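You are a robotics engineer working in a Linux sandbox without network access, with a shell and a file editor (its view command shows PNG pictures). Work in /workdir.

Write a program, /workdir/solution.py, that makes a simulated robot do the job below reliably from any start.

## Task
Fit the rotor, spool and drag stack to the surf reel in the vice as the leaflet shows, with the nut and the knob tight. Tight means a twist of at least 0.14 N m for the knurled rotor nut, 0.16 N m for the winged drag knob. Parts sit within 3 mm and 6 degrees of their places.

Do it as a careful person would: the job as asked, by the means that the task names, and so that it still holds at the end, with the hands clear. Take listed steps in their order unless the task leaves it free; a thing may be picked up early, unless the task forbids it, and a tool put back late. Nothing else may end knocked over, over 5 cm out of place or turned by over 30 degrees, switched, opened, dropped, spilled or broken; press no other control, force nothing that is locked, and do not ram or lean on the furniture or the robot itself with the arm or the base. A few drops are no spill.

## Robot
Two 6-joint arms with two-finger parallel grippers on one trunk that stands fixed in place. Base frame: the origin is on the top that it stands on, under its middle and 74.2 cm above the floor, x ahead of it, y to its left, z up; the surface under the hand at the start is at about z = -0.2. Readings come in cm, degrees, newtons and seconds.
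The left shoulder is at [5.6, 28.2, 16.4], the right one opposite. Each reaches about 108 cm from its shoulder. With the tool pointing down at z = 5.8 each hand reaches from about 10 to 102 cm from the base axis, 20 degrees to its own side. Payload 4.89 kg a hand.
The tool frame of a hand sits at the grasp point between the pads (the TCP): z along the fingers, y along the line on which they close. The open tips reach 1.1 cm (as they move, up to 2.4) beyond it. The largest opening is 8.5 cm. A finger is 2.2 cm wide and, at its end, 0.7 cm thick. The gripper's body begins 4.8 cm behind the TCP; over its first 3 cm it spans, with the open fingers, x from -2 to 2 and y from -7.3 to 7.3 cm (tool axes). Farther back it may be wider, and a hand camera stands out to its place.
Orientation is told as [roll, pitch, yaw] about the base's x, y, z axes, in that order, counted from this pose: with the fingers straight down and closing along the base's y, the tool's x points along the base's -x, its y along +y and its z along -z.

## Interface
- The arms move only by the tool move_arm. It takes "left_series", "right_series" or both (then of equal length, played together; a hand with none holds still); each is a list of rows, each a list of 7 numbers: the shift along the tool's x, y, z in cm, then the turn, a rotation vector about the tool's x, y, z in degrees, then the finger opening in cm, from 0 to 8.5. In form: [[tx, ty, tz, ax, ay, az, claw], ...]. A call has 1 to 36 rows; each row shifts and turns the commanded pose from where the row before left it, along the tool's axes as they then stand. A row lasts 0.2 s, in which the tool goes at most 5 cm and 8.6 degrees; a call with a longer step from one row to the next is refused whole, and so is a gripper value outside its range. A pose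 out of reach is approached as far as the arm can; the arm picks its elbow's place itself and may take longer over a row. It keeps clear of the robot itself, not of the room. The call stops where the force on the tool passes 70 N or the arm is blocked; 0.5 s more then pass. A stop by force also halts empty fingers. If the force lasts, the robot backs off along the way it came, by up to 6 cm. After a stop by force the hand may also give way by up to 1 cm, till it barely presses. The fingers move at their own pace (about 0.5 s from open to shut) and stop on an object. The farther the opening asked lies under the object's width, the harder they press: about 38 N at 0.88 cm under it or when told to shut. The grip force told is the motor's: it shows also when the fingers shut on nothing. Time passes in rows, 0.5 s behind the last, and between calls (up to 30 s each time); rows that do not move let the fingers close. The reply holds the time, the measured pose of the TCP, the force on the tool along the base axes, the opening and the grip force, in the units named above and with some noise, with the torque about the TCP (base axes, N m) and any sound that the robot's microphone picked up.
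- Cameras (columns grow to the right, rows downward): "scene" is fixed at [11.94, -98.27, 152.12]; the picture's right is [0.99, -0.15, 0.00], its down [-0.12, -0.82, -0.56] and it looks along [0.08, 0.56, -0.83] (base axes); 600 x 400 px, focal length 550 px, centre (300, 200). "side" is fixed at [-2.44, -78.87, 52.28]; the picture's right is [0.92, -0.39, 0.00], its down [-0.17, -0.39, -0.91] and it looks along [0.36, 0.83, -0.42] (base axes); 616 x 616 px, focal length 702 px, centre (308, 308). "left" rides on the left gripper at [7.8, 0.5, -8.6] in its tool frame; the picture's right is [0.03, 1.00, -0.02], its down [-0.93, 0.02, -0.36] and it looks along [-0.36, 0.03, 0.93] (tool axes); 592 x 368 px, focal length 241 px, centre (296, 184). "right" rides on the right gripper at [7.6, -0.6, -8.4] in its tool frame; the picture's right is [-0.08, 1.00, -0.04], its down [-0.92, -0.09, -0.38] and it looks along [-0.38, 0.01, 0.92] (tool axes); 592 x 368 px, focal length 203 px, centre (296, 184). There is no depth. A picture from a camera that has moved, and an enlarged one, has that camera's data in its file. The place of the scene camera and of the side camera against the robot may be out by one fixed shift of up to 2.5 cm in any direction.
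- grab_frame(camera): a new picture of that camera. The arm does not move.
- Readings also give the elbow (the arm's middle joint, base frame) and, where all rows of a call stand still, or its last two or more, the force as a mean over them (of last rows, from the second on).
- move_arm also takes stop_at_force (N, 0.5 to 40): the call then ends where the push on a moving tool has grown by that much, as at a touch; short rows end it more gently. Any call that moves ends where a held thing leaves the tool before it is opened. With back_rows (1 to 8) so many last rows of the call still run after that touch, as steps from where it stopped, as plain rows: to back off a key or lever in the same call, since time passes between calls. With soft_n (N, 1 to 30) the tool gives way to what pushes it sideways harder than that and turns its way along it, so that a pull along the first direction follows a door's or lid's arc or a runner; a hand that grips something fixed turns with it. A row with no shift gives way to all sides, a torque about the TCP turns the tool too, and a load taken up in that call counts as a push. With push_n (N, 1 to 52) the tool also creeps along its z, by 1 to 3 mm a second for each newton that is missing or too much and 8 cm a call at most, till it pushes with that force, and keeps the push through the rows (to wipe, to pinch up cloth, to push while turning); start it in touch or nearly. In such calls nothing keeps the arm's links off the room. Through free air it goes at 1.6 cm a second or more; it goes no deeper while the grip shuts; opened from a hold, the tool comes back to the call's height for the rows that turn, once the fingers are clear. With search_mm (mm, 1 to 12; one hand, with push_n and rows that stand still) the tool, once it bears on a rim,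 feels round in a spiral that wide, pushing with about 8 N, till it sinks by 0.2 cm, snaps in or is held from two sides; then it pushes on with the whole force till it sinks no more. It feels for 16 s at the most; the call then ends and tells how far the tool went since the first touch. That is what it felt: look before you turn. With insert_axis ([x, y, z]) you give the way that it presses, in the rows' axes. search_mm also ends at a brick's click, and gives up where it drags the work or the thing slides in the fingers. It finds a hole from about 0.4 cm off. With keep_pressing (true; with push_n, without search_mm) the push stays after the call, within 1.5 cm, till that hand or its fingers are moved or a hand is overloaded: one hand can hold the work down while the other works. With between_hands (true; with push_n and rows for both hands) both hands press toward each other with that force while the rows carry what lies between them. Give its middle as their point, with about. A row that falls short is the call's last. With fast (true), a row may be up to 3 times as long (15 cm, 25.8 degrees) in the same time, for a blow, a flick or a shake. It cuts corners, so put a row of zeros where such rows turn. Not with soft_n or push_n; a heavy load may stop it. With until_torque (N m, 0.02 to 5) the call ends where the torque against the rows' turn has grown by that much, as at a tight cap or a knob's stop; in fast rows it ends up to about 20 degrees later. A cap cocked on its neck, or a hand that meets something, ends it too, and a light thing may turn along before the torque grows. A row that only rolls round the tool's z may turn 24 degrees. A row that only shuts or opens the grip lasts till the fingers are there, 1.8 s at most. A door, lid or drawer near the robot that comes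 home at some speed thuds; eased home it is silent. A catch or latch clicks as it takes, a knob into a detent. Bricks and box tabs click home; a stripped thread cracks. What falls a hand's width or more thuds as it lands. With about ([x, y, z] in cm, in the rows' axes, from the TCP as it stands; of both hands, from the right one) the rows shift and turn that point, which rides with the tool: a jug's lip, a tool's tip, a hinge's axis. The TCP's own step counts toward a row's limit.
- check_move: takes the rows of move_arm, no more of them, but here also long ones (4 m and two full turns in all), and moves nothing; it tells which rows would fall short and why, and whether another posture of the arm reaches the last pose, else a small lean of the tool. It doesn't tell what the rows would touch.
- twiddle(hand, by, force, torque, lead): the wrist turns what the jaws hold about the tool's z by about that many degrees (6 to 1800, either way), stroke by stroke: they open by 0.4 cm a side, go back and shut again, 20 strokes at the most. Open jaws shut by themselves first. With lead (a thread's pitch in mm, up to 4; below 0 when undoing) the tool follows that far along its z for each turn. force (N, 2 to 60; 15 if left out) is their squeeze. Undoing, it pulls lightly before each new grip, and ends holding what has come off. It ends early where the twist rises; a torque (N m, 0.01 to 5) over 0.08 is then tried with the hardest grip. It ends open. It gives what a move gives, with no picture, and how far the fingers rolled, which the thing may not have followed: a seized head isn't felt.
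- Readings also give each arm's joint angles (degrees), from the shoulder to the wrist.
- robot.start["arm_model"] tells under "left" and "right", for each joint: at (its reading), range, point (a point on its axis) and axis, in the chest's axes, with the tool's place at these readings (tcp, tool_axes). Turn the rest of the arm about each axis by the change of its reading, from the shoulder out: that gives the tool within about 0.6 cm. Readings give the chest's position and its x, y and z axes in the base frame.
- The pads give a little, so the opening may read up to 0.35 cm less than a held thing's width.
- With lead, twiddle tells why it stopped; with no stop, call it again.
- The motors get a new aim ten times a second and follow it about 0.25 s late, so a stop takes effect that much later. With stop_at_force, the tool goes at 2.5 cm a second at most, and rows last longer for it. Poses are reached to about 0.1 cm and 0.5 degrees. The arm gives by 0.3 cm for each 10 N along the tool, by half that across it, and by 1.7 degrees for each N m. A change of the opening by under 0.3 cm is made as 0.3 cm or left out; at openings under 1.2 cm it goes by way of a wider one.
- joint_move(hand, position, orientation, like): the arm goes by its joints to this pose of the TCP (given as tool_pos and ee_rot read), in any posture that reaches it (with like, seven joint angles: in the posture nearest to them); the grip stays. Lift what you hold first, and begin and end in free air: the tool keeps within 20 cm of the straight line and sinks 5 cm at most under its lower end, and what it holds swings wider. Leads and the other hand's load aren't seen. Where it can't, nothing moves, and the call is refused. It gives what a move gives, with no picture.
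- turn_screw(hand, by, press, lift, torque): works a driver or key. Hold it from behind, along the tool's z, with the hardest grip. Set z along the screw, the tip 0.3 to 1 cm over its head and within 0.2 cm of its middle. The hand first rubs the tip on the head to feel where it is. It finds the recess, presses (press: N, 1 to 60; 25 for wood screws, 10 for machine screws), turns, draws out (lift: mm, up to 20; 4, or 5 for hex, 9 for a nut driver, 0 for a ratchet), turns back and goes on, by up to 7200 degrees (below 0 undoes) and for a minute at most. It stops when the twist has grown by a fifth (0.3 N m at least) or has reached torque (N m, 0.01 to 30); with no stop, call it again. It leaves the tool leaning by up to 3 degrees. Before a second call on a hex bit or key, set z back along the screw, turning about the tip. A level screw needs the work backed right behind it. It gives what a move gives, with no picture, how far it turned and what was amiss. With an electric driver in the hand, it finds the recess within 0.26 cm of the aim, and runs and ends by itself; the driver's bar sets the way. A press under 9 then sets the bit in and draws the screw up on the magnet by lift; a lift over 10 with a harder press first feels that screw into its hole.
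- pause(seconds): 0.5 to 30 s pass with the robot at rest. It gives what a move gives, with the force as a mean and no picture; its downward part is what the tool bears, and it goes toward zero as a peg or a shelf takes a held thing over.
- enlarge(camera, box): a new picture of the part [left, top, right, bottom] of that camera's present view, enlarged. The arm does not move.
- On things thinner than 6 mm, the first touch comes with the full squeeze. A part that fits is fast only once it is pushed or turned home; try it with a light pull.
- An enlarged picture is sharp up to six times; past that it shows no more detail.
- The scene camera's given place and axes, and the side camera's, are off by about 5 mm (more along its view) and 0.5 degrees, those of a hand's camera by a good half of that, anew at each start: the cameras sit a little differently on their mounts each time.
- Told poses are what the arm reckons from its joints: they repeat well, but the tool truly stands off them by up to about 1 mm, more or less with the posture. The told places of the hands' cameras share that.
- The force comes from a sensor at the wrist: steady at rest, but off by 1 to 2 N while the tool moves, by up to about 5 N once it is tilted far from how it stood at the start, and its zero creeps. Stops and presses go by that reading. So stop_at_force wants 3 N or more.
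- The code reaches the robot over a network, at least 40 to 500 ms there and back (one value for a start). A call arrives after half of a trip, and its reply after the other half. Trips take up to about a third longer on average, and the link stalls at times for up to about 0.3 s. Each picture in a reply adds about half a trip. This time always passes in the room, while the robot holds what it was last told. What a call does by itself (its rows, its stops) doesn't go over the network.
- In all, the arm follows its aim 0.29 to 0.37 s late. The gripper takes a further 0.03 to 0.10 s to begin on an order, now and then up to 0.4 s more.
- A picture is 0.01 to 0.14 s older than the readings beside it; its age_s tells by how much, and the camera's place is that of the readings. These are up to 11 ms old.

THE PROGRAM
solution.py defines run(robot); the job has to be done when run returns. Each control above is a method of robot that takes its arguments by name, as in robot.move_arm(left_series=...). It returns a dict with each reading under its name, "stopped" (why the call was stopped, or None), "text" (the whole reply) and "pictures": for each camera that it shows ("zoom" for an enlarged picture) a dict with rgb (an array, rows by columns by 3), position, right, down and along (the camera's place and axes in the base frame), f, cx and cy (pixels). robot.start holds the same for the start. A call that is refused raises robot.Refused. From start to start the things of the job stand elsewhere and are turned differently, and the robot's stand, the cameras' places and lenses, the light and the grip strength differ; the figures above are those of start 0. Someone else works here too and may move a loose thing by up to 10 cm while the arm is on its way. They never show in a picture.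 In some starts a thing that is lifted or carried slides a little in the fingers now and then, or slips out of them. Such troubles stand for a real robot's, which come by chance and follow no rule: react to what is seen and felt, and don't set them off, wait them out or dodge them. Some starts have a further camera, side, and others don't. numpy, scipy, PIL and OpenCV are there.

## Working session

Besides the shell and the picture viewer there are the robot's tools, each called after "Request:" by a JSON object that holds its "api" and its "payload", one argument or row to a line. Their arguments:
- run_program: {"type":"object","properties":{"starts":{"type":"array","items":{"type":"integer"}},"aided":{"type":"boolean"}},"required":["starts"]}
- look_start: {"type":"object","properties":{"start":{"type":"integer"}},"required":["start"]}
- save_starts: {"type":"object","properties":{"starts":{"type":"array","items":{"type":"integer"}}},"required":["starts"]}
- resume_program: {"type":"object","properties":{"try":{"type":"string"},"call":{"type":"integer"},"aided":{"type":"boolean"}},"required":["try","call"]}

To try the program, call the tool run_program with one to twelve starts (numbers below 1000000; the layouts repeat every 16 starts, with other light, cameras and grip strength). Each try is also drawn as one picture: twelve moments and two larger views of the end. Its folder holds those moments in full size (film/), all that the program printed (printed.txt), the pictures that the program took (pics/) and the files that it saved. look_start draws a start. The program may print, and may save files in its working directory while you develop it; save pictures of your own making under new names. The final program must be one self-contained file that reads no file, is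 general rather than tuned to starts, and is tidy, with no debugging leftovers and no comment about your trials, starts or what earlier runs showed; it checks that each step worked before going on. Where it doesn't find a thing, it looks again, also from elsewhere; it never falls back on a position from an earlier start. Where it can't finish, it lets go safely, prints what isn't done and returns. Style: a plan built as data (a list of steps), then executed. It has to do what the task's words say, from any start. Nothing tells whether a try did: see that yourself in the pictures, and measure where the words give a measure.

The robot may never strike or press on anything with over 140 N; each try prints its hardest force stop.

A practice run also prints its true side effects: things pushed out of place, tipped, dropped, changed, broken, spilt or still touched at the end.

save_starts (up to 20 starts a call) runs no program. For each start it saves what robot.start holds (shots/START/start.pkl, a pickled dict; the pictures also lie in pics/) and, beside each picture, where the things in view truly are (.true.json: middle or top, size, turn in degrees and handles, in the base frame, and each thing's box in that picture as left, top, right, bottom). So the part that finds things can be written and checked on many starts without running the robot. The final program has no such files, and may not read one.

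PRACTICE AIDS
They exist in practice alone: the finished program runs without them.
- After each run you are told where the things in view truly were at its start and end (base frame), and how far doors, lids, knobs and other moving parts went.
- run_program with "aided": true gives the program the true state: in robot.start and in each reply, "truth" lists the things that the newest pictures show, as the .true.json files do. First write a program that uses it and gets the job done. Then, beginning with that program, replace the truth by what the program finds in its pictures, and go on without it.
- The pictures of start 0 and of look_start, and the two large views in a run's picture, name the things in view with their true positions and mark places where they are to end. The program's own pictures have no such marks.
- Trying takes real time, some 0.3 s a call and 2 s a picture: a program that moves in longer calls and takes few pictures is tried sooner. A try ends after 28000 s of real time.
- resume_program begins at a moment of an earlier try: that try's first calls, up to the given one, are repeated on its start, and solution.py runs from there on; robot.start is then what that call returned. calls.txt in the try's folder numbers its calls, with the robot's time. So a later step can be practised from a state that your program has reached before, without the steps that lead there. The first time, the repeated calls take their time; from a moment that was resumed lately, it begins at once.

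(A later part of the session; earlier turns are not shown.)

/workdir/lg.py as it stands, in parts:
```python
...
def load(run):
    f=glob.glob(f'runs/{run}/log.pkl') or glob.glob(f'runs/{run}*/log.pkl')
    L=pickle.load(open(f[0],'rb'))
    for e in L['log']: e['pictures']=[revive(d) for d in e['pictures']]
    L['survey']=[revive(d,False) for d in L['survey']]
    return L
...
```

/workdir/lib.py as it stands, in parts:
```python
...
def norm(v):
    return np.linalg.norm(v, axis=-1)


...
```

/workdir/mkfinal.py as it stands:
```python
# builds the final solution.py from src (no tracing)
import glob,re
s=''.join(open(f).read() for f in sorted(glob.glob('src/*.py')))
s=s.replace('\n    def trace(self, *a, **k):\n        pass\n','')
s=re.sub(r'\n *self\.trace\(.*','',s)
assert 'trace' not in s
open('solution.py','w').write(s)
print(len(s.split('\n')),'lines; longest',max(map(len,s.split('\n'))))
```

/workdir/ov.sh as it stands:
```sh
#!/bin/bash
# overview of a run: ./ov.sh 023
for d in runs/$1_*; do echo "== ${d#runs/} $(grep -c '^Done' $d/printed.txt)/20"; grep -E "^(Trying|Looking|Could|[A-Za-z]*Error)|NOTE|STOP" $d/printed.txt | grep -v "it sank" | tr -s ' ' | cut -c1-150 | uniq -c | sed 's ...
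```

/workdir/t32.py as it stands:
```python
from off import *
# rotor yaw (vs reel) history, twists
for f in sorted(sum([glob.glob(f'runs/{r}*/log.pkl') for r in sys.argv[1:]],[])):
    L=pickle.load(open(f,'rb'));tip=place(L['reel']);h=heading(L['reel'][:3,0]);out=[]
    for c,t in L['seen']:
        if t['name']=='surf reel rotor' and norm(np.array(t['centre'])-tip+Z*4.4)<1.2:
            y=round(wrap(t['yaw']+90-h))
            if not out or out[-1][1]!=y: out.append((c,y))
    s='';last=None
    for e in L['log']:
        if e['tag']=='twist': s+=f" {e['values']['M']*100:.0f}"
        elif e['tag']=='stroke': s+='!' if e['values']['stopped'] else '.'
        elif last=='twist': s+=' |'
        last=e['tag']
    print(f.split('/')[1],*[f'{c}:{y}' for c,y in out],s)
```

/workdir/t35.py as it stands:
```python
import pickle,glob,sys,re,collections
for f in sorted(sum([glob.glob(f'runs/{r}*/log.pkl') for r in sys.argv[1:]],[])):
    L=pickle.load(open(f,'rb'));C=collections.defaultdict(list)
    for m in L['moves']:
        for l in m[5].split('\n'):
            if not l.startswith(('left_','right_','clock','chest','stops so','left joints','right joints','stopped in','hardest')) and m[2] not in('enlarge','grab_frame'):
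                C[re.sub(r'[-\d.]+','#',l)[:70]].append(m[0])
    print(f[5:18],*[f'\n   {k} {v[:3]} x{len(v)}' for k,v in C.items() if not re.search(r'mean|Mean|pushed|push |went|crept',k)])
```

Request:
{"api": "run_program", "payload": {
  "starts": [2001,2009,2014]
}}

```text
start 2001: the program ran to its end; ended at 1178 s after 649 calls; force stops 0; side effects: none; picture: runs/043_start2001/film.png
truly, at the start (base frame, cm): pinion bearing middle [28.6, -11.8, 0.5], turned 169.0 degrees; roller clutch middle [23.0, -36.3, 0.1], turned 136.0 degrees; clutch hood middle [35.4, -7.0, 0.8], turned -9.0 degrees; surf reel rotor middle [23.7, 3.4, 2.2], turned -34.0 degrees; click wheel middle [13.4, -7.9, -0.3], turned 175.0 degrees; surf reel spool middle [46.2, -25.3, 2.3], turned -121.0 degrees; carbon drag disc middle [36.6, 16.6, 1.0], turned 124.0 degrees; steel drag disc middle [41.3, 25.1, 1.0], turned 79.0 degrees; carbon drag disc middle [43.3, 18.6, 1.0], turned -77.0 degrees; bronze drag disc middle [34.7, 23.1, 1.0], turned 114.0 degrees; carbon drag disc middle [32.7, 29.5, 1.0], turned -50.0 degrees; pressure plate middle [39.4, 31.5, 1.2], turned 94.0 degrees; knurled rotor nut middle [49.5, -6.9, 0.0], turned -120.0 degrees; winged drag knob middle [6.5, 21.1, 0.4], turned 138.0 degrees; leaflet middle [62.0, -0.8, 12.6], turned -84.0 degrees; white parts board middle [36.1, -19.2, 0.1], turned -75.0 degrees
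truly, at the end (base frame, cm): pinion bearing middle [31.5, 0.0, 8.3], turned -167.0 degrees; roller clutch middle [31.5, 0.1, 9.5], turned 127.0 degrees; clutch hood middle [31.5, 0.1, 9.2], turned -31.0 degrees; surf reel rotor middle [32.2, 0.2, 11.5], turned -82.0 degrees; click wheel middle [31.5, 0.0, 12.5], turned 166.0 degrees; surf reel spool middle [31.4, 0.0, 12.9], turned -166.0 degrees; carbon drag disc middle [31.5, 0.0, 13.7], turned -21.0 degrees; steel drag disc middle [31.5, 0.1, 13.5], turned 28.0 degrees; carbon drag disc middle [31.5, 0.1, 13.4], turned 131.0 degrees; bronze drag disc middle [31.5, 0.1, 13.8], turned 138.0 degrees; carbon drag disc middle [31.5, 0.1, 14.0], turned -54.0 degrees; pressure plate middle [31.5, 0.1, 14.3], turned -33.0 degrees; knurled rotor nut middle [31.5, 0.0, 11.4], turned -157.0 degrees; winged drag knob middle [31.5, 0.0, 15.9], turned 147.0 degrees

start 2009: the program ran to its end; ended at 1210 s after 677 calls; force stops 0; side effects: none; picture: runs/043_start2009/film.png
truly, at the start (base frame, cm): pinion bearing middle [28.2, 18.9, 1.2], turned -105.0 degrees; roller clutch middle [28.4, 37.2, 0.4], turned -178.0 degrees; clutch hood middle [14.5, 11.6, 0.6], turned 117.0 degrees; surf reel rotor middle [39.0, 5.2, 3.3], turned -175.0 degrees; click wheel middle [39.2, 43.1, 0.0], turned -90.0 degrees; surf reel spool middle [44.0, -3.3, 1.8], turned 157.0 degrees; carbon drag disc middle [40.2, 49.5, 1.3], turned -94.0 degrees; steel drag disc middle [47.0, 47.8, 1.3], turned 71.0 degrees; carbon drag disc middle [41.7, 56.0, 1.3], turned -97.0 degrees; bronze drag disc middle [48.6, 54.3, 1.3], turned 91.0 degrees; carbon drag disc middle [43.4, 62.4, 1.3], turned -99.0 degrees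; pressure plate middle [50.2, 60.8, 1.5], turned 78.0 degrees; knurled rotor nut middle [16.0, 32.1, 0.3], turned -101.0 degrees; winged drag knob middle [12.7, 62.9, 0.8], turned -177.0 degrees; white parts board middle [33.2, 9.4, 0.4], turned -105.0 degrees; worn brown gear middle [39.2, -17.1, 0.4], turned -112.0 degrees
truly, at the end (base frame, cm): pinion bearing middle [34.8, 34.0, 8.6], turned -92.0 degrees; roller clutch middle [34.8, 34.0, 9.8], turned 178.0 degrees; clutch hood middle [34.7, 33.9, 9.6], turned 103.0 degrees; surf reel rotor middle [35.5, 33.8, 11.8], turned -97.0 degrees; click wheel middle [34.8, 33.9, 12.8], turned -104.0 degrees; surf reel spool middle [34.8, 34.0, 13.3], turned -13.0 degrees; carbon drag disc middle [34.8, 33.9, 13.7], turned -87.0 degrees; steel drag disc middle [34.8, 33.9, 13.8], turned 141.0 degrees; carbon drag disc middle [34.8, 34.0, 14.3], turned -93.0 degrees; bronze drag disc middle [34.8, 34.0, 14.1], turned 109.0 degrees; carbon drag disc middle [34.8, 33.9, 14.0], turned -45.0 degrees; pressure plate middle [34.8, 34.0, 14.7], turned 69.0 degrees; knurled rotor nut middle [34.8, 34.0, 11.7], turned -162.0 degrees; winged drag knob middle [34.8, 34.0, 16.2], turned -167.0 degrees

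start 2014: the program ran to its end; ended at 1415 s after 664 calls; force stops 0; side effects: none; picture: runs/043_start2014/film.png
truly, at the start (base frame, cm): pinion bearing middle [20.5, -10.2, 0.8], turned 25.0 degrees; roller clutch middle [12.9, -8.7, 0.4], turned 22.0 degrees; clutch hood middle [41.5, -14.5, 0.5], turned 12.0 degrees; surf reel rotor middle [2.9, -19.7, 2.5], turned -83.0 degrees; click wheel middle [29.1, 25.1, 0.8], turned 25.0 degrees; surf reel spool middle [40.3, -25.0, 2.4], turned 132.0 degrees; carbon drag disc middle [36.1, 14.8, 1.3], turned -71.0 degrees; steel drag disc middle [42.3, 22.2, 1.3], turned -74.0 degrees; carbon drag disc middle [35.4, 21.5, 1.3], turned -81.0 degrees; bronze drag disc middle [43.0, 15.5, 1.3], turned -93.0 degrees; carbon drag disc middle [34.7, 28.2, 1.3], turned 99.0 degrees; pressure plate middle [41.8, 28.8, 1.5], turned -70.0 degrees; knurled rotor nut middle [16.4, 4.7, 0.3], turned 176.0 degrees; winged drag knob middle [23.6, 2.2, 0.7], turned 171.0 degrees; leaflet middle [57.4, 1.7, 12.8], turned -93.0 degrees; white parts board middle [35.7, 21.5, 0.6], turned -85.0 degrees
truly, at the end (base frame, cm): pinion bearing middle [27.3, -0.6, 8.6], turned 18.0 degrees; roller clutch middle [27.4, -0.6, 9.8], turned 18.0 degrees; clutch hood middle [27.3, -0.6, 9.5], turned 16.0 degrees; surf reel rotor middle [28.1, -0.6, 11.8], turned -94.0 degrees; click wheel middle [27.3, -0.6, 12.8], turned 21.0 degrees; surf reel spool middle [27.3, -0.6, 13.2], turned 129.0 degrees; carbon drag disc middle [27.4, -0.6, 13.9], turned 176.0 degrees; steel drag disc middle [27.3, -0.6, 13.8], turned -92.0 degrees; carbon drag disc middle [27.4, -0.6, 14.3], turned -91.0 degrees; bronze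 drag disc middle [27.4, -0.6, 14.1], turned -109.0 degrees; carbon drag disc middle [27.3, -0.6, 13.6], turned -145.0 degrees; pressure plate middle [27.3, -0.6, 14.6], turned -100.0 degrees; knurled rotor nut middle [27.3, -0.6, 11.7], turned 156.0 degrees; winged drag knob middle [27.3, -0.6, 16.2], turned 169.0 degrees
```

```bash
cd /workdir && python mkfinal.py; ./ov.sh 043; python t35.py 043; python t32.py 043; for s in 2001 2009 2014; do grep -E "twist|stroke" runs/043_start$s/printed.txt | sed 's/.*\] //' | cut -c1-36| tr '\n' ';'; echo; echo; done
```

```text
2121 lines; longest 128
== 043_start2001 20/20
== 043_start2009 20/20
 NOTE 96 left hand out of reach, approached as far as the arm can: row 12 (row 12: the arm would meet the robot's body; short by 0.1 cm and 0.0 degree
== 043_start2014 20/20
043_start2001
043_start2009 
   left hand out of reach, approached as far as the arm can: row # (row # [96] x1
043_start2014
043_start2001 ............! 18 18 24 |............! 22 28 |
043_start2009 ............! 24 |............! 23 29 |
043_start2014 ............! 15 21 22 24 |............! 23 27 |
w=2.2 true=[];w=2.16 true=[];w=2.16 true=[];w=2.16 true=[];w=2.16 true=[];w=2.16 true=[];w=2.16 true=[];w=2.16 true=[];w=2.16 true=[];w=2.16 true=[];w=2.16 true=[];w=2.16 true=[];w=2.2 true=[];twist M=0.18 w=2.2 true=[];twist M=0.18 w=2.2 true=[];twist M=0.24 w=2.2 true=[];w=0.99 true=[];w=0.99 true=[];w=0.99 true=[];w=0.99 true=[];w=0.99 true=[];w=0.99 true=[];w=0.99 true=[];w=0.99 true=[];w=0.99 true=[];w=0.99 true=[];w=0.99 true=[];w=0.99 true=[];w=0.99 true=[];twist M=0.22 w=0.99 true=[];twist M=0.28 w=0.99 true=[];

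w=2.2 true=[];w=2.2 true=[];w=2.2 true=[];w=2.2 true=[];w=2.2 true=[];w=2.2 true=[];w=2.2 true=[];w=2.2 true=[];w=2.2 true=[];w=2.2 true=[];w=2.2 true=[];w=2.2 true=[];w=2.16 true=[];twist M=0.24 w=2.16 true=[];w=0.99 true=[];w=0.99 true=[];w=0.99 true=[];w=0.99 true=[];w=0.99 true=[];w=0.99 true=[];w=0.99 true=[];w=0.99 true=[];w=0.99 true=[];w=0.99 true=[];w=0.99 true=[];w=0.99 true=[];w=0.99 true=[];twist M=0.23 w=0.99 true=[];twist M=0.29 w=0.99 true=[];

w=2.16 true=[];w=2.16 true=[];w=2.16 true=[];w=2.16 true=[];w=2.16 true=[];w=2.16 true=[];w=2.16 true=[];w=2.16 true=[];w=2.16 true=[];w=2.16 true=[];w=2.16 true=[];w=2.16 true=[];w=2.16 true=[];twist M=0.15 w=2.16 true=[];twist M=0.21 w=2.16 true=[];twist M=0.22 w=2.16 true=[];twist M=0.24 w=2.16 true=[];w=1.0 true=[];w=1.0 true=[];w=1.0 true=[];w=1.0 true=[];w=1.0 true=[];w=1.0 true=[];w=1.0 true=[];w=1.0 true=[];w=1.0 true=[];w=1.0 true=[];w=1.0 true=[];w=1.0 true=[];w=1.0 true=[];twist M=0.23 w=1.0 true=[];twist M=0.27 w=1.0 true=[];
```

```bash
cd /workdir && python - <<'EOF'
import pickle,glob,re
import numpy as np
for f in sorted(glob.glob('runs/04[03]*/log.pkl')+glob.glob('runs/03[45]*/log.pkl')):
    L=pickle.load(open(f,'rb'))
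    prev=None
    out=[]
    for m in L['moves']:
        h=[l for l in m[5].split('\n') if l.startswith(('hardest','stops so'))]
        if h and h!=prev: out.append((m[0],m[3],h))
        if h: prev=h
    big=[(m[0],m[3],re.search(m[1]+r'_force.*',m[5]).group(0)) for m in L['moves'] if re.search(m[1]+r'_force.*',m[5]) and np.linalg.norm([float(x) for x in re.findall(r'-?\d+\.\d+',re.search(m[1]+r'_force.*',m[5]).group(0))[:3]])>28]
    print(f[5:18],out[1:][-2:],big[:4])
EOF
```

```text
034_start100/ [] []
034_start102/ [] []
034_start106/ [] []
034_start107/ [] []
034_start108/ [(562, {}, ['hardest press of base, trunk or arm so far: 43 N', 'stops so far: 2']), (576, {}, ['hardest press of base, trunk or arm so far: 43 N', 'stops so far: 3'])] []
034_start111/ [] []
034_start112/ [] []
034_start115/ [] []
034_start117/ [] []
034_start120/ [] []
034_start126/ [] []
034_start98/l [] []
035_start106/ [] []
035_start128/ [] []
035_start129/ [] []
035_start131/ [] []
035_start132/ [] []
035_start133/ [] []
035_start134/ [] []
035_start135/ [] []
035_start137/ [] []
035_start138/ [] []
035_start140/ [] []
035_start141/ [] []
040_start144/ [] []
040_start145/ [] []
040_start146/ [] []
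040_start147/ [] []
040_start148/ [] []
040_start149/ [] []
040_start152/ [] []
040_start155/ [] []
040_start156/ [] []
040_start157/ [] []
040_start158/ [] []
040_start159/ [] []
043_start2001 [] []
043_start2009 [] []
043_start2014 [] []
```

```bash
cd /workdir && python - <<'EOF'
import pickle,glob,re
import numpy as np
for f in sorted(glob.glob('runs/04[03]*/log.pkl')+glob.glob('runs/03[45]*/log.pkl')+glob.glob('runs/02[23]*/log.pkl')):
    L=pickle.load(open(f,'rb'))
    M=L['moves']
    for i,m in enumerate(M):
        st=[l for l in m[5].split('\n') if l.startswith('stopped in') and 'as was asked' not in l and 'torque' not in l and 'left the tool' not in l]
        if st:
            print(f[5:18],m[0],m[3],m[4][:3,3].round(1),'rel tip',(m[4][:3,3]-L['reel'][:3,3]).round(2),st[0][:160], re.search(m[1]+r'_force.*',m[5]).group(0),re.search(m[1]+r'_grip_width.*',m[5]).group(0))
EOF
```

```text
022_start32/l 173 {} [25.2  3.6  1.2] rel tip [ -3.56   4.05 -14.68] stopped in row 12 (right hand): the force on the tool passed its limit at 119 N (the readings are from after the stop); the commanded pose is now the measured o right_force: [0.6, 3.4, 4.6] right_grip_width: 4.64
022_start37/l 306 {} [ 31.1 -29.3   8.1] rel tip [  3.22 -54.63  -8.41] stopped in row 23 (right hand): the force on the tool passed its limit at 83 N (the readings are from after the stop); the commanded pose is now the measured on right_force: [-0.6, -0.9, -0.3] right_grip_width: 2.88
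023_start32/l 445 {'push_n': 6, 'search_mm': 3, 'insert_axis': [-0.015707317311820686, -0.033151088116448374, 0.9993269162489127]} [28.8 -0.4 17.4] rel tip [0.02 0.04 1.55] stopped in row 2 (left hand): it sank and bears again, or is held from two sides; the commanded pose is now the measured one left_force: [0.3, -1.1, 1.6] left_grip_width: 3.24
023_start32/l 470 {'push_n': 6, 'search_mm': 3, 'insert_axis': [-0.015707317311820675, 0.008725458927345801, 0.9998385602432891]} [28.8 -0.4 17.4] rel tip [-0.02  0.05  1.54] stopped in row 2 (left hand): it sank and bears again, or is held from two sides; the commanded pose is now the measured one left_force: [0.0, -0.3, 1.1] left_grip_width: 3.28
023_start33/l 439 {'push_n': 6, 'search_mm': 3, 'insert_axis': [-0.020942419883356964, 0.0034898858576848206, 0.9997745924687876]} [31.5 -0.1 17.6] rel tip [ 0.03 -0.12  1.6 ] stopped in row 2 (left hand): it sank and bears again, or is held from two sides; the commanded pose is now the measured one left_force: [1.7, 0.4, 1.6] left_grip_width: 3.24
023_start33/l 542 {'push_n': 6, 'search_mm': 3, 'insert_axis': [-0.10626407133623322, -0.0987573957719144, 0.9894215097335403]} [31.   0.  19.5] rel tip [-0.45 -0.01  3.48] stopped in row 2 (left hand): it sank and bears again, or is held from two sides; the commanded pose is now the measured one left_force: [1.1, -0.5, 1.6] left_grip_width: 1.0
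023_start38/l 350 {'push_n': 6, 'search_mm': 3, 'insert_axis': [0.02966624408511076, -0.005233659274923912, 0.9995461584001395]} [29.  -2.4 15.4] rel tip [ 0.04 -0.04 -1.08] stopped in row 2 (right hand): it sank and bears again, or is held from two sides; the commanded pose is now the measured one right_force: [0.5, 0.6, 1.4] right_grip_width: 2.2
023_start39/l 482 {'push_n': 6, 'search_mm': 3, 'insert_axis': [-0.013962180339145272, 0.0017451582382867535, 0.9999010010710563]} [29.6  0.9 18. ] rel tip [-0.1  -0.06  1.55] stopped in row 2 (left hand): it sank and bears again, or is held from two sides; the commanded pose is now the measured one left_force: [0.4, 1.9, 1.6] left_grip_width: 3.24
023_start39/l 535 {'push_n': 6, 'search_mm': 3, 'insert_axis': [-0.3469356515732558, -0.036003501367179, 0.9371976320695353]} [30.3  0.8 19.8] rel tip [ 0.53 -0.18  3.36] stopped in row 2 (left hand): it sank and bears again, or is held from two sides; the commanded pose is now the measured one left_force: [-1.3, 0.6, 1.1] left_grip_width: 1.0
023_start40/l 550 {'push_n': 6, 'search_mm': 3, 'insert_axis': [-0.0052359638314195805, -0.012216833367622535, 0.9999116629308933]} [29.   0.8 17.6] rel tip [ 0.07 -0.06  1.55] stopped in row 2 (left hand): it sank and bears again, or is held from two sides; the commanded pose is now the measured one left_force: [-1.1, 0.4, 1.5] left_grip_width: 3.28
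023_start51/l 406 {'push_n': 6, 'search_mm': 3, 'insert_axis': [-0.019197442399689672, 0.006979973736312991, 0.9997913473180047]} [31.8 -1.2 17.3] rel tip [-0.03  0.01  1.55] stopped in row 2 (left hand): it sank and bears again, or is held from two sides; the commanded pose is now the measured one left_force: [0.4, -0.8, 1.5] left_grip_width: 3.26
023_start51/l 431 {'push_n': 6, 'search_mm': 3, 'insert_axis': [-0.01745240643728351, -0.005235166368767094, 0.9998339894915753]} [31.7 -1.2 17.3] rel tip [-0.07 -0.01  1.54] stopped in row 2 (left hand): it sank and bears again, or is held from two sides; the commanded pose is now the measured one left_force: [0.1, -0.5, 1.4] left_grip_width: 3.23
023_start57/l 428 {'push_n': 6, 'search_mm': 3, 'insert_axis': [-0.019197442399689672, 0.003490008130480341, 0.9998096209021796]} [34.7 34.  17.5] rel tip [-0.05  0.04  1.5 ] stopped in row 2 (left hand): it sank and bears again, or is held from two sides; the commanded pose is now the measured one left_force: [-0.7, 0.0, 1.0] left_grip_width: 3.23
023_start57/l 530 {'push_n': 6, 'search_mm': 3, 'insert_axis': [-0.022687333572781358, -0.0034897529540917436, 0.9997365185486008]} [34.8 34.  17.4] rel tip [0.01 0.02 1.48] stopped in row 2 (left hand): it sank and bears again, or is held from two sides; the commanded pose is now the measured one left_force: [-0.1, -0.2, 0.7] left_grip_width: 3.28
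023_start61/l 466 {'push_n': 6, 'search_mm': 3, 'insert_axis': [-0.012217000835247169, -0.0034903909067233686, 0.9999192777729158]} [32.4  2.8 17.2] rel tip [-0.04  0.05  1.53] stopped in row 2 (left hand): it sank and bears again, or is held from two sides; the commanded pose is now the measured one left_force: [-0.6, 0.0, 0.8] left_grip_width: 3.28
034_start100/ 495 {} [24.2 21.2  3.8] rel tip [ -5.5   26.41 -12.26] stopped in row 2 (left hand): the force on the tool passed its limit at 70 N (the readings are from after the stop); the commanded pose is now the measured one left_force: [-0.5, -0.1, -0.5] left_grip_width: 0.15
034_start100/ 633 {'push_n': 6, 'insert_axis': [-0.2096185629038218, 0.029007156164010436, 0.977352875361511], 'search_mm': 3} [29.6 -5.5 19.7] rel tip [-0.1  -0.27  3.58] stopped in row 2 (right hand): it sank and bears again, or is held from two sides; the commanded pose is now the measured one right_force: [0.2, -1.3, -0.2] right_grip_width: 0.99
034_start100/ 640 {'push_n': 6, 'insert_axis': [-0.23683814606561873, 0.04407237119744019, 0.9705489779837161], 'search_mm': 3} [29.6 -5.6 19.7] rel tip [-0.15 -0.36  3.58] stopped in row 2 (right hand): it sank and bears again, or is held from two sides; the commanded pose is now the measured one right_force: [0.1, -0.8, -0.3] right_grip_width: 0.99
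034_start100/ 647 {'push_n': 6, 'insert_axis': [-0.2368381460656187, 0.028822213334524754, 0.9711215024839579], 'search_mm': 3} [29.5 -5.6 19.7] rel tip [-0.17 -0.35  3.58] stopped in row 2 (right hand): it sank and bears again, or is held from two sides; the commanded pose is now the measured one right_force: [-0.1, 1.0, 0.2] right_grip_width: 0.99
034_start102/ 327 {'push_n': 6, 'insert_axis': [0.0314107590781283, 0.012210972482823169, 0.9994319668517511], 'search_mm': 3} [29.  -2.3 14.6] rel tip [ 0.05  0.01 -1.07] stopped in row 2 (right hand): it sank and bears again, or is held from two sides; the commanded pose is now the measured one right_force: [-0.6, 1.1, 1.4] right_grip_width: 2.16
034_start102/ 431 {'push_n': 6, 'insert_axis': [-0.026176948307873156, 0.005234169597385667, 0.9996436219202884], 'search_mm': 3} [29.  -2.4 17.2] rel tip [ 0.02 -0.15  1.56] stopped in row 2 (right hand): it sank and bears again, or is held from two sides; the commanded pose is now the measured one right_force: [0.1, 0.1, 1.8] right_grip_width: 3.23
034_start102/ 456 {'push_n': 6, 'insert_axis': [-0.012217000835247169, -0.012216089076326578, 0.9998507448905919], 'search_mm': 3} [29.1 -2.3 17.2] rel tip [ 0.08 -0.07  1.51] stopped in row 2 (right hand): it sank and bears again, or is held from two sides; the commanded pose is now the measured one right_force: [-2.0, -0.2, 1.3] right_grip_width: 3.23
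034_start106/ 326 {'push_n': 6, 'insert_axis': [0.027921638723568887, -0.005233922407872462, 0.999596412632228], 'search_mm': 3} [26.9  5.  14.6] rel tip [-0.03  0.04 -1.06] stopped in row 2 (left hand): it sank and bears again, or is held from two sides; the commanded pose is now the measured one left_force: [-1.0, 0.4, 1.1] left_grip_width: 2.2
034_start106/ 407 {'push_n': 6, 'insert_axis': [-0.36325123047297836, -0.017886088675869688, 0.9315195281859345], 'search_mm': 3} [27.   5.2 17.4] rel tip [-0.02  0.25  1.76] stopped in row 2 (left hand): it sank and bears again, or is held from two sides; the commanded pose is now the measured one left_force: [-0.5, 0.0, 1.7] left_grip_width: 3.23
034_start106/ 421 {} [27.8 22.9  3.3] rel tip [  0.85  17.89 -12.35] stopped in row 1 (left hand): the force on the tool passed its limit at 94 N (the readings are from after the stop); the commanded pose is now the measured one left_force: [-1.0, 0.2, -0.5] left_grip_width: 1.6
034_start108/ 400 {'push_n': 6, 'insert_axis': [-0.005235963831419579, 0.008726415877184503, 0.9999482158335473], 'search_mm': 3} [26.9 -0.2 17.9] rel tip [ 0.02 -0.    1.56] stopped in row 2 (left hand): it sank and bears again, or is held from two sides; the commanded pose is now the measured one left_force: [0.3, -0.5, 0.1] left_grip_width: 3.28
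034_start108/ 520 {'push_n': 6, 'insert_axis': [0.0034906514152237326, -0.0034906301489807763, 0.9999878153526974], 'search_mm': 3} [26.8 -0.2 17.9] rel tip [-0.04  0.04  1.56] stopped in row 2 (left hand): it sank and bears again, or is held from two sides; the commanded pose is now the measured one left_force: [0.5, -0.1, 1.7] left_grip_width: 3.28
034_start108/ 531 {} [ 8.   7.4 16. ] rel tip [-18.86   7.64  -0.37] stopped in row 12 (left hand): the arm was blocked (forearm on something outside); the commanded pose is now the measured one left_force: [0.4, -1.1, -0.2] left_grip_width: 1.96
034_start108/ 562 {} [ 7.4  8.8 11.8] rel tip [-19.53   9.    -4.57] stopped in row 12 (left hand): the arm was blocked (forearm on something outside); the commanded pose is now the measured one left_force: [0.6, -0.4, 0.4] left_grip_width: 5.2
034_start108/ 576 {} [ 8.4  8.2 13.1] rel tip [-18.43   8.36  -3.25] stopped in row 13 (left hand): the arm was blocked (forearm on something outside); the commanded pose is now the measured one left_force: [-0.2, -0.2, 0.5] left_grip_width: 4.68
034_start111/ 440 {'push_n': 6, 'insert_axis': [-0.008726535498373935, -0.005235764461960769, 0.9999482158335474], 'search_mm': 3} [28.  -0.6 17.2] rel tip [-0.09  0.03  1.57] stopped in row 2 (left hand): it sank and bears again, or is held from two sides; the commanded pose is now the measured one left_force: [0.1, -0.2, 1.0] left_grip_width: 3.28
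034_start112/ 463 {'push_n': 6, 'insert_axis': [0.006981260297961551, 0.00349056635051103, 0.9999695385116509], 'search_mm': 3} [28.8 -0.3 17.7] rel tip [-0.02  0.09  1.56] stopped in row 2 (left hand): it sank and bears again, or is held from two sides; the commanded pose is now the measured one left_force: [0.6, -0.3, 0.5] left_grip_width: 3.23
034_start115/ 474 {'push_n': 6, 'insert_axis': [-0.0314107590781283, 0.01918796962073308, 0.9993223634223191], 'search_mm': 3} [31.8 -1.3 17.2] rel tip [-0.09 -0.09  1.55] stopped in row 2 (left hand): it sank and bears again, or is held from two sides; the commanded pose is now the measured one left_force: [0.6, -0.7, 0.6] left_grip_width: 3.28
034_start120/ 477 {'push_n': 6, 'insert_axis': [-0.005235963831419579, 0.00698116460057274, 0.99996192328687], 'search_mm': 3} [28.9  0.8 17.8] rel tip [-0.1  -0.03  1.5 ] stopped in row 2 (left hand): it sank and bears again, or is held from two sides; the commanded pose is now the measured one left_force: [0.8, 0.5, 1.5] left_grip_width: 3.27
034_start126/ 162 {'stop_at_force': 10} [27.4 -0.6 13.4] rel tip [ 0.1   0.02 -2.8 ] stopped in row 8 (right hand): the force on the tool passed its limit at 70 N (the readings are from after the stop); the commanded pose is now the measured one right_force: [-0.2, -0.5, 2.4] right_grip_width: 1.64
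034_start126/ 488 {'push_n': 6, 'insert_axis': [-0.013962180339145272, -0.0017451582382867516, 0.9999010010710561], 'search_mm': 3} [27.3 -0.6 17.7] rel tip [-0.03  0.02  1.55] stopped in row 2 (left hand): it sank and bears again, or is held from two sides; the commanded pose is now the measured one left_force: [0.5, -1.3, 0.1] left_grip_width: 3.29
034_start98/l 467 {'push_n': 6, 'insert_axis': [-0.020942419883356957, -0.00348988585768482, 0.9997745924687873], 'search_mm': 3} [26.4  4.2 18. ] rel tip [-0.12  0.01  1.58] stopped in row 2 (left hand): it sank and bears again, or is held from two sides; the commanded pose is now the measured one left_force: [0.7, -0.2, 0.8] left_grip_width: 3.24
035_start128/ 520 {'push_n': 6, 'insert_axis': [-0.19594614424251772, 0.008557368628032871, 0.9805773197451868], 'search_mm': 3} [28.8 -0.6 17.4] rel tip [-0.07 -0.21  1.7 ] stopped in row 2 (left hand): it sank and bears again, or is held from two sides; the commanded pose is now the measured one left_force: [0.9, -1.0, -0.4] left_grip_width: 3.29
035_start131/ 404 {'push_n': 6, 'insert_axis': [-0.019197442399689665, 0.0017450067230367224, 0.9998141893156183], 'search_mm': 3} [31.8 -1.3 17.2] rel tip [-0.01 -0.02  1.56] stopped in row 2 (left hand): it sank and bears again, or is held from two sides; the commanded pose is now the measured one left_force: [0.5, -0.2, 1.3] left_grip_width: 3.28
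035_start131/ 502 {'push_n': 6, 'insert_axis': [-0.020942419883356957, 0.005234815498026237, 0.9997669787286086], 'search_mm': 3} [31.7 -1.2 17.2] rel tip [-0.12  0.02  1.58] stopped in row 2 (left hand): it sank and bears again, or is held from two sides; the commanded pose is now the measured one left_force: [0.5, -0.1, 1.6] left_grip_width: 3.23
035_start132/ 410 {'push_n': 6, 'insert_axis': [-0.21132479645538865, 0.0034118181746519427, 0.9774099395339869], 'search_mm': 3} [30.2 -5.1 17.6] rel tip [0.42 0.14 1.73] stopped in row 2 (left hand): it sank and bears again, or is held from two sides; the commanded pose is now the measured one left_force: [-0.6, 0.5, 1.0] left_grip_width: 3.23
035_start132/ 416 {'push_n': 6, 'insert_axis': [-0.22835087011065572, 0.008495970856390589, 0.9735418319717515], 'search_mm': 3} [29.9 -5.  17.6] rel tip [0.15 0.22 1.73] stopped in row 2 (left hand): it sank and bears again, or is held from two sides; the commanded pose is now the measured one left_force: [0.7, 0.0, 1.4] left_grip_width: 3.23
035_start132/ 423 {'push_n': 6, 'insert_axis': [-0.23004973718810443, 0.0016985166917507857, 0.9731773905412783], 'search_mm': 3} [29.9 -4.9 17.6] rel tip [0.16 0.27 1.76] stopped in row 2 (left hand): it sank and bears again, or is held from two sides; the commanded pose is now the measured one left_force: [0.3, 0.0, 0.4] left_grip_width: 3.23
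035_start132/ 430 {'push_n': 6, 'insert_axis': [-0.22835087011065572, 0.003398424575146171, 0.9735729714973159], 'search_mm': 3} [30.2 -5.  17.6] rel tip [0.4  0.26 1.73] stopped in row 2 (left hand): it sank and bears again, or is held from two sides; the commanded pose is now the measured one left_force: [-0.8, 0.3, 1.2] left_grip_width: 3.23
035_start132/ 461 {'push_n': 6, 'insert_axis': [-0.19080899537654478, -0.003426518317123671, 0.9816212030389403], 'search_mm': 3} [29.9 -5.2 17.5] rel tip [0.11 0.05 1.68] stopped in row 2 (left hand): it sank and bears again, or is held from two sides; the commanded pose is now the measured one left_force: [0.7, 1.3, 0.5] left_grip_width: 3.23
035_start132/ 532 {'push_n': 6, 'insert_axis': [-0.1890954429898913, 0.0034276755701651007, 0.9819527302679302], 'search_mm': 3} [29.8 -5.4 17.5] rel tip [ 0.06 -0.16  1.67] stopped in row 2 (left hand): it sank and bears again, or is held from two sides; the commanded pose is now the measured one left_force: [-0.1, 1.0, 1.2] left_grip_width: 3.23
035_start134/ 380 {'push_n': 6, 'insert_axis': [-0.03141075907812829, 0.006977815467433392, 0.9994822030959023], 'search_mm': 3} [28.9 -2.4 17.8] rel tip [-0.08 -0.06  1.56] stopped in row 2 (right hand): it sank and bears again, or is held from two sides; the commanded pose is now the measured one right_force: [0.7, -0.2, 0.7] right_grip_width: 3.28
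035_start134/ 505 {'push_n': 6, 'insert_axis': [-0.14435620100097327, 0.010362100440588023, 0.9894715327421129], 'search_mm': 3} [29.1 -2.6 17.9] rel tip [ 0.11 -0.33  1.67] stopped in row 2 (right hand): it sank and bears again, or is held from two sides; the commanded pose is now the measured one right_force: [1.2, -0.3, 0.4] right_grip_width: 3.25
035_start137/ 381 {'push_n': 6, 'insert_axis': [-0.02617694830787316, 0.001744730285457862, 0.9996558024107688], 'search_mm': 3} [34.8 34.  17.2] rel tip [-0.03  0.01  1.54] stopped in row 2 (left hand): it sank and bears again, or is held from two sides; the commanded pose is now the measured one left_force: [0.1, -0.1, 1.5] left_grip_width: 3.28
035_start137/ 454 {'push_n': 6, 'insert_axis': [-0.0314107590781283, -0.008722229479889185, 0.999468502218572], 'search_mm': 3} [34.8 34.  17.2] rel tip [-0.    0.01  1.54] stopped in row 2 (left hand): it sank and bears again, or is held from two sides; the commanded pose is now the measured one left_force: [-0.6, -0.1, 1.4] left_grip_width: 3.28
035_start138/ 419 {'push_n': 6, 'insert_axis': [-0.3583679495453003, -0.0048881933468606364, 0.9335676292077082], 'search_mm': 3} [27.1  5.4 17.4] rel tip [0.06 0.45 1.75] stopped in row 2 (left hand): it sank and bears again, or is held from two sides; the commanded pose is now the measured one left_force: [0.1, 1.0, 0.3] left_grip_width: 3.28
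035_start138/ 444 {'push_n': 6, 'insert_axis': [-0.026176948307873153, -0.0017447302854578634, 0.9996558024107687], 'search_mm': 3} [27.   4.9 17.2] rel tip [-0.03 -0.03  1.53] stopped in row 2 (left hand): it sank and bears again, or is held from two sides; the commanded pose is now the measured one left_force: [0.3, 0.8, 0.2] left_grip_width: 3.28
035_start138/ 517 {'push_n': 6, 'insert_axis': [-0.01919744239968967, 0.005234998906753939, 0.9998020068952437], 'search_mm': 3} [27.   4.9 17.1] rel tip [-0.04 -0.07  1.51] stopped in row 2 (left hand): it sank and bears again, or is held from two sides; the commanded pose is now the measured one left_force: [-0.3, 0.0, 0.3] left_grip_width: 3.24
035_start140/ 329 {'push_n': 6, 'insert_axis': [0.027921638723568884, 0.003489290462737568, 0.9996040250734575], 'search_mm': 3} [26.8 -0.  15.3] rel tip [-0.02  0.11 -1.09] stopped in row 2 (left hand): it sank and bears again, or is held from two sides; the commanded pose is now the measured one left_force: [0.1, -1.7, 1.1] left_grip_width: 2.21
035_start140/ 456 {'push_n': 6, 'insert_axis': [-0.015707317311820672, -0.010470492238226787, 0.999821808611492], 'search_mm': 3} [26.8 -0.2 17.9] rel tip [-0.01 -0.04  1.51] stopped in row 2 (left hand): it sank and bears again, or is held from two sides; the commanded pose is now the measured one left_force: [0.1, -0.9, 1.1] left_grip_width: 3.23
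035_start140/ 535 {'push_n': 6, 'insert_axis': [-0.16848937956500257, -0.0034407472093659457, 0.9856974638460027], 'search_mm': 3} [27.1 -0.1 19.6] rel tip [0.25 0.07 3.16] stopped in row 2 (right hand): it sank and bears again, or is held from two sides; the commanded pose is now the measured one right_force: [0.6, 0.1, 1.3] right_grip_width: 0.99
040_start145/ 431 {'push_n': 6, 'insert_axis': [-0.01919744239968967, -0.0034900081304803402, 0.9998096209021795], 'search_mm': 3} [31.3  0.  17.7] rel tip [-0.1  -0.01  1.56] stopped in row 2 (left hand): it sank and bears again, or is held from two sides; the commanded pose is now the measured one left_force: [-0.2, -0.2, 0.5] left_grip_width: 3.25
040_start148/ 483 {'push_n': 6, 'insert_axis': [-0.02094241988335696, -0.008724621624931796, 0.9997426148899183], 'search_mm': 3} [29.8 -5.3 18. ] rel tip [ 0.08 -0.04  1.58] stopped in row 2 (left hand): it sank and bears again, or is held from two sides; the commanded pose is now the measured one left_force: [0.2, 1.3, 0.9] left_grip_width: 3.28
040_start149/ 453 {'push_n': 6, 'insert_axis': [-0.020942419883356954, -0.010469487480941248, 0.999725864865622], 'search_mm': 3} [27.9 25.3 17.9] rel tip [-0.02  0.01  1.6 ] stopped in row 2 (left hand): it sank and bears again, or is held from two sides; the commanded pose is now the measured one left_force: [0.8, 0.6, 1.5] left_grip_width: 3.25
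040_start149/ 504 {'push_n': 6, 'insert_axis': [-0.02443217815265315, 0.005234400842710545, 0.999687786120514], 'search_mm': 3} [28.  25.3 17.8] rel tip [0.08 0.05 1.58] stopped in row 2 (left hand): it sank and bears again, or is held from two sides; the commanded pose is now the measured one left_force: [-0.6, -0.7, 1.3] left_grip_width: 3.25
040_start149/ 529 {'push_n': 6, 'insert_axis': [-0.008726535498373936, 0.008726203218641756, 0.9999238475781955], 'search_mm': 3} [27.8 25.3 17.8] rel tip [-0.04  0.07  1.58] stopped in row 2 (left hand): it sank and bears again, or is held from two sides; the commanded pose is now the measured one left_force: [0.4, -1.3, 0.7] left_grip_width: 3.28
040_start149/ 561 {'push_n': 6, 'insert_axis': [0.6626200482157376, -0.03136301042226339, 0.7482987593734384], 'search_mm': 3} [26.8 24.2 19. ] rel tip [-1.12 -1.02  2.71] stopped in row 2 (left hand): it sank and bears again, or is held from two sides; the commanded pose is now the measured one left_force: [1.0, 1.4, -0.4] left_grip_width: 3.89
040_start156/ 457 {'push_n': 6, 'insert_axis': [-0.008726535498373935, 0.008726203218641754, 0.9999238475781953], 'search_mm': 3} [26.8 -0.2 17.7] rel tip [-0.03  0.03  1.53] stopped in row 2 (left hand): it sank and bears again, or is held from two sides; the commanded pose is now the measured one left_force: [0.2, -0.3, -0.1] left_grip_width: 3.28
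040_start156/ 482 {'push_n': 6, 'insert_axis': [-0.015707317311820675, -0.0, 0.9998766324816606], 'search_mm': 3} [26.7 -0.3 17.7] rel tip [-0.09 -0.02  1.53] stopped in row 2 (left hand): it sank and bears again, or is held from two sides; the commanded pose is now the measured one left_force: [0.0, 0.2, 0.1] left_grip_width: 3.28
040_start156/ 504 {'push_n': 6, 'insert_axis': [-0.03489949670250096, -0.0, 0.9993908270190957], 'search_mm': 3} [26.8 -0.1 17.7] rel tip [-0.05  0.13  1.55] stopped in row 2 (left hand): it sank and bears again, or is held from two sides; the commanded pose is now the measured one left_force: [0.8, -0.3, 0.2] left_grip_width: 3.25
040_start156/ 540 {'push_n': 6, 'insert_axis': [0.006981260297961553, 0.03140999362008655, 0.9994822030959022], 'search_mm': 3} [25.4 -0.8 19.5] rel tip [-1.4  -0.54  3.39] stopped in row 2 (right hand): it sank and bears again, or is held from two sides; the commanded pose is now the measured one right_force: [-0.6, 0.3, 0.1] right_grip_width: 0.99
040_start157/ 564 {'push_n': 6, 'insert_axis': [-0.03664370870655628, -0.015696768179793437, 0.9992051091147096], 'search_mm': 3} [36.7 32.4 17.7] rel tip [-0.05  0.04  1.58] stopped in row 2 (left hand): it sank and bears again, or is held from two sides; the commanded pose is now the measured one left_force: [-1.1, 0.8, 0.1] left_grip_width: 3.25
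040_start159/ 356 {'push_n': 6, 'insert_axis': [0.027921638723568877, 0.0017446478886188003, 0.9996085925474706], 'search_mm': 3} [28.1 -0.7 14.9] rel tip [ 0.06 -0.09 -1.16] stopped in row 2 (right hand): it sank and bears again, or is held from two sides; the commanded pose is now the measured one right_force: [0.0, 1.5, 0.6] right_grip_width: 2.18
040_start159/ 461 {'push_n': 6, 'insert_axis': [-0.008726535498373935, -0.0052357644619607695, 0.9999482158335473], 'search_mm': 3} [28.1 -0.5 17.5] rel tip [0.07 0.09 1.52] stopped in row 2 (left hand): it sank and bears again, or is held from two sides; the commanded pose is now the measured one left_force: [-0.4, -0.5, 0.9] left_grip_width: 3.29
043_start2001 388 {'push_n': 6, 'insert_axis': [-0.02966624408511076, -0.0, 0.999559860119384], 'search_mm': 3} [31.4  0.1 17.5] rel tip [-0.07  0.03  1.6 ] stopped in row 2 (left hand): it sank and bears again, or is held from two sides; the commanded pose is now the measured one left_force: [1.3, -1.6, 0.1] left_grip_width: 3.28
043_start2001 413 {'push_n': 6, 'insert_axis': [-0.02443217815265315, -0.005234400842710547, 0.999687786120514], 'search_mm': 3} [31.5  0.1 17.4] rel tip [0.02 0.05 1.58] stopped in row 2 (left hand): it sank and bears again, or is held from two sides; the commanded pose is now the measured one left_force: [-0.4, -2.1, 0.2] left_grip_width: 3.23
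043_start2009 542 {'push_n': 6, 'insert_axis': [-0.012217000835247169, 0.001745198111449739, 0.9999238466874081], 'search_mm': 3} [34.7 33.9 17.8] rel tip [-0.06 -0.03  1.52] stopped in row 2 (left hand): it sank and bears again, or is held from two sides; the commanded pose is now the measured one left_force: [0.9, -1.3, 0.2] left_grip_width: 3.23
```

```bash
cd /workdir && python mkfinal.py && cp solution.py old/final_044.py && rm -rf old/src_044 && cp -r src old/src_044 && python -m pyflakes solution.py 2>&1 | head; python -c "import ast;ast.parse(open('solution.py').read())"; grep -nE "open\(|pickle|truth|trace|sleep|trial|earlier run|debug" solution.py; sed -n 1,40p solution.py
```

```text
2121 lines; longest 128
python3.13: No module named pyflakes
"""Assembles the surf reel in the vice in the order of its leaflet.

Lengths are in cm, angles in degrees, poses are 4 x 4 matrices in the base frame.
A part's own frame has its origin in the middle of its foot and z along its bore.
"""
import contextlib
import itertools
from dataclasses import dataclass, field, replace
from functools import cache, cached_property

import cv2
import numpy as np
from scipy import ndimage
from scipy.optimize import least_squares
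from scipy.spatial.distance import cdist
from scipy.spatial.transform import Rotation

X, Y, Z = np.eye(3)
WIDE_OPEN = 8.5
AMPLE = 4.0   # a gap beyond which more room is of no use
ROOMY = 2.2   # the gap that a hand keeps while it moves fast
TOUCH = 4.5   # the force (N) at which a careful move stops


class Trouble(Exception):
    """A step did not work out as it should."""


class Lost(Trouble):
    """A part is not where it was, or not in the fingers."""


# ---------------------------------------------------------------- geometry

def norm(v):
    return np.linalg.norm(v, axis=-1)


def unit(v):
    return v / (np.linalg.norm(v, axis=-1, keepdims=True) + 1e-12)
```

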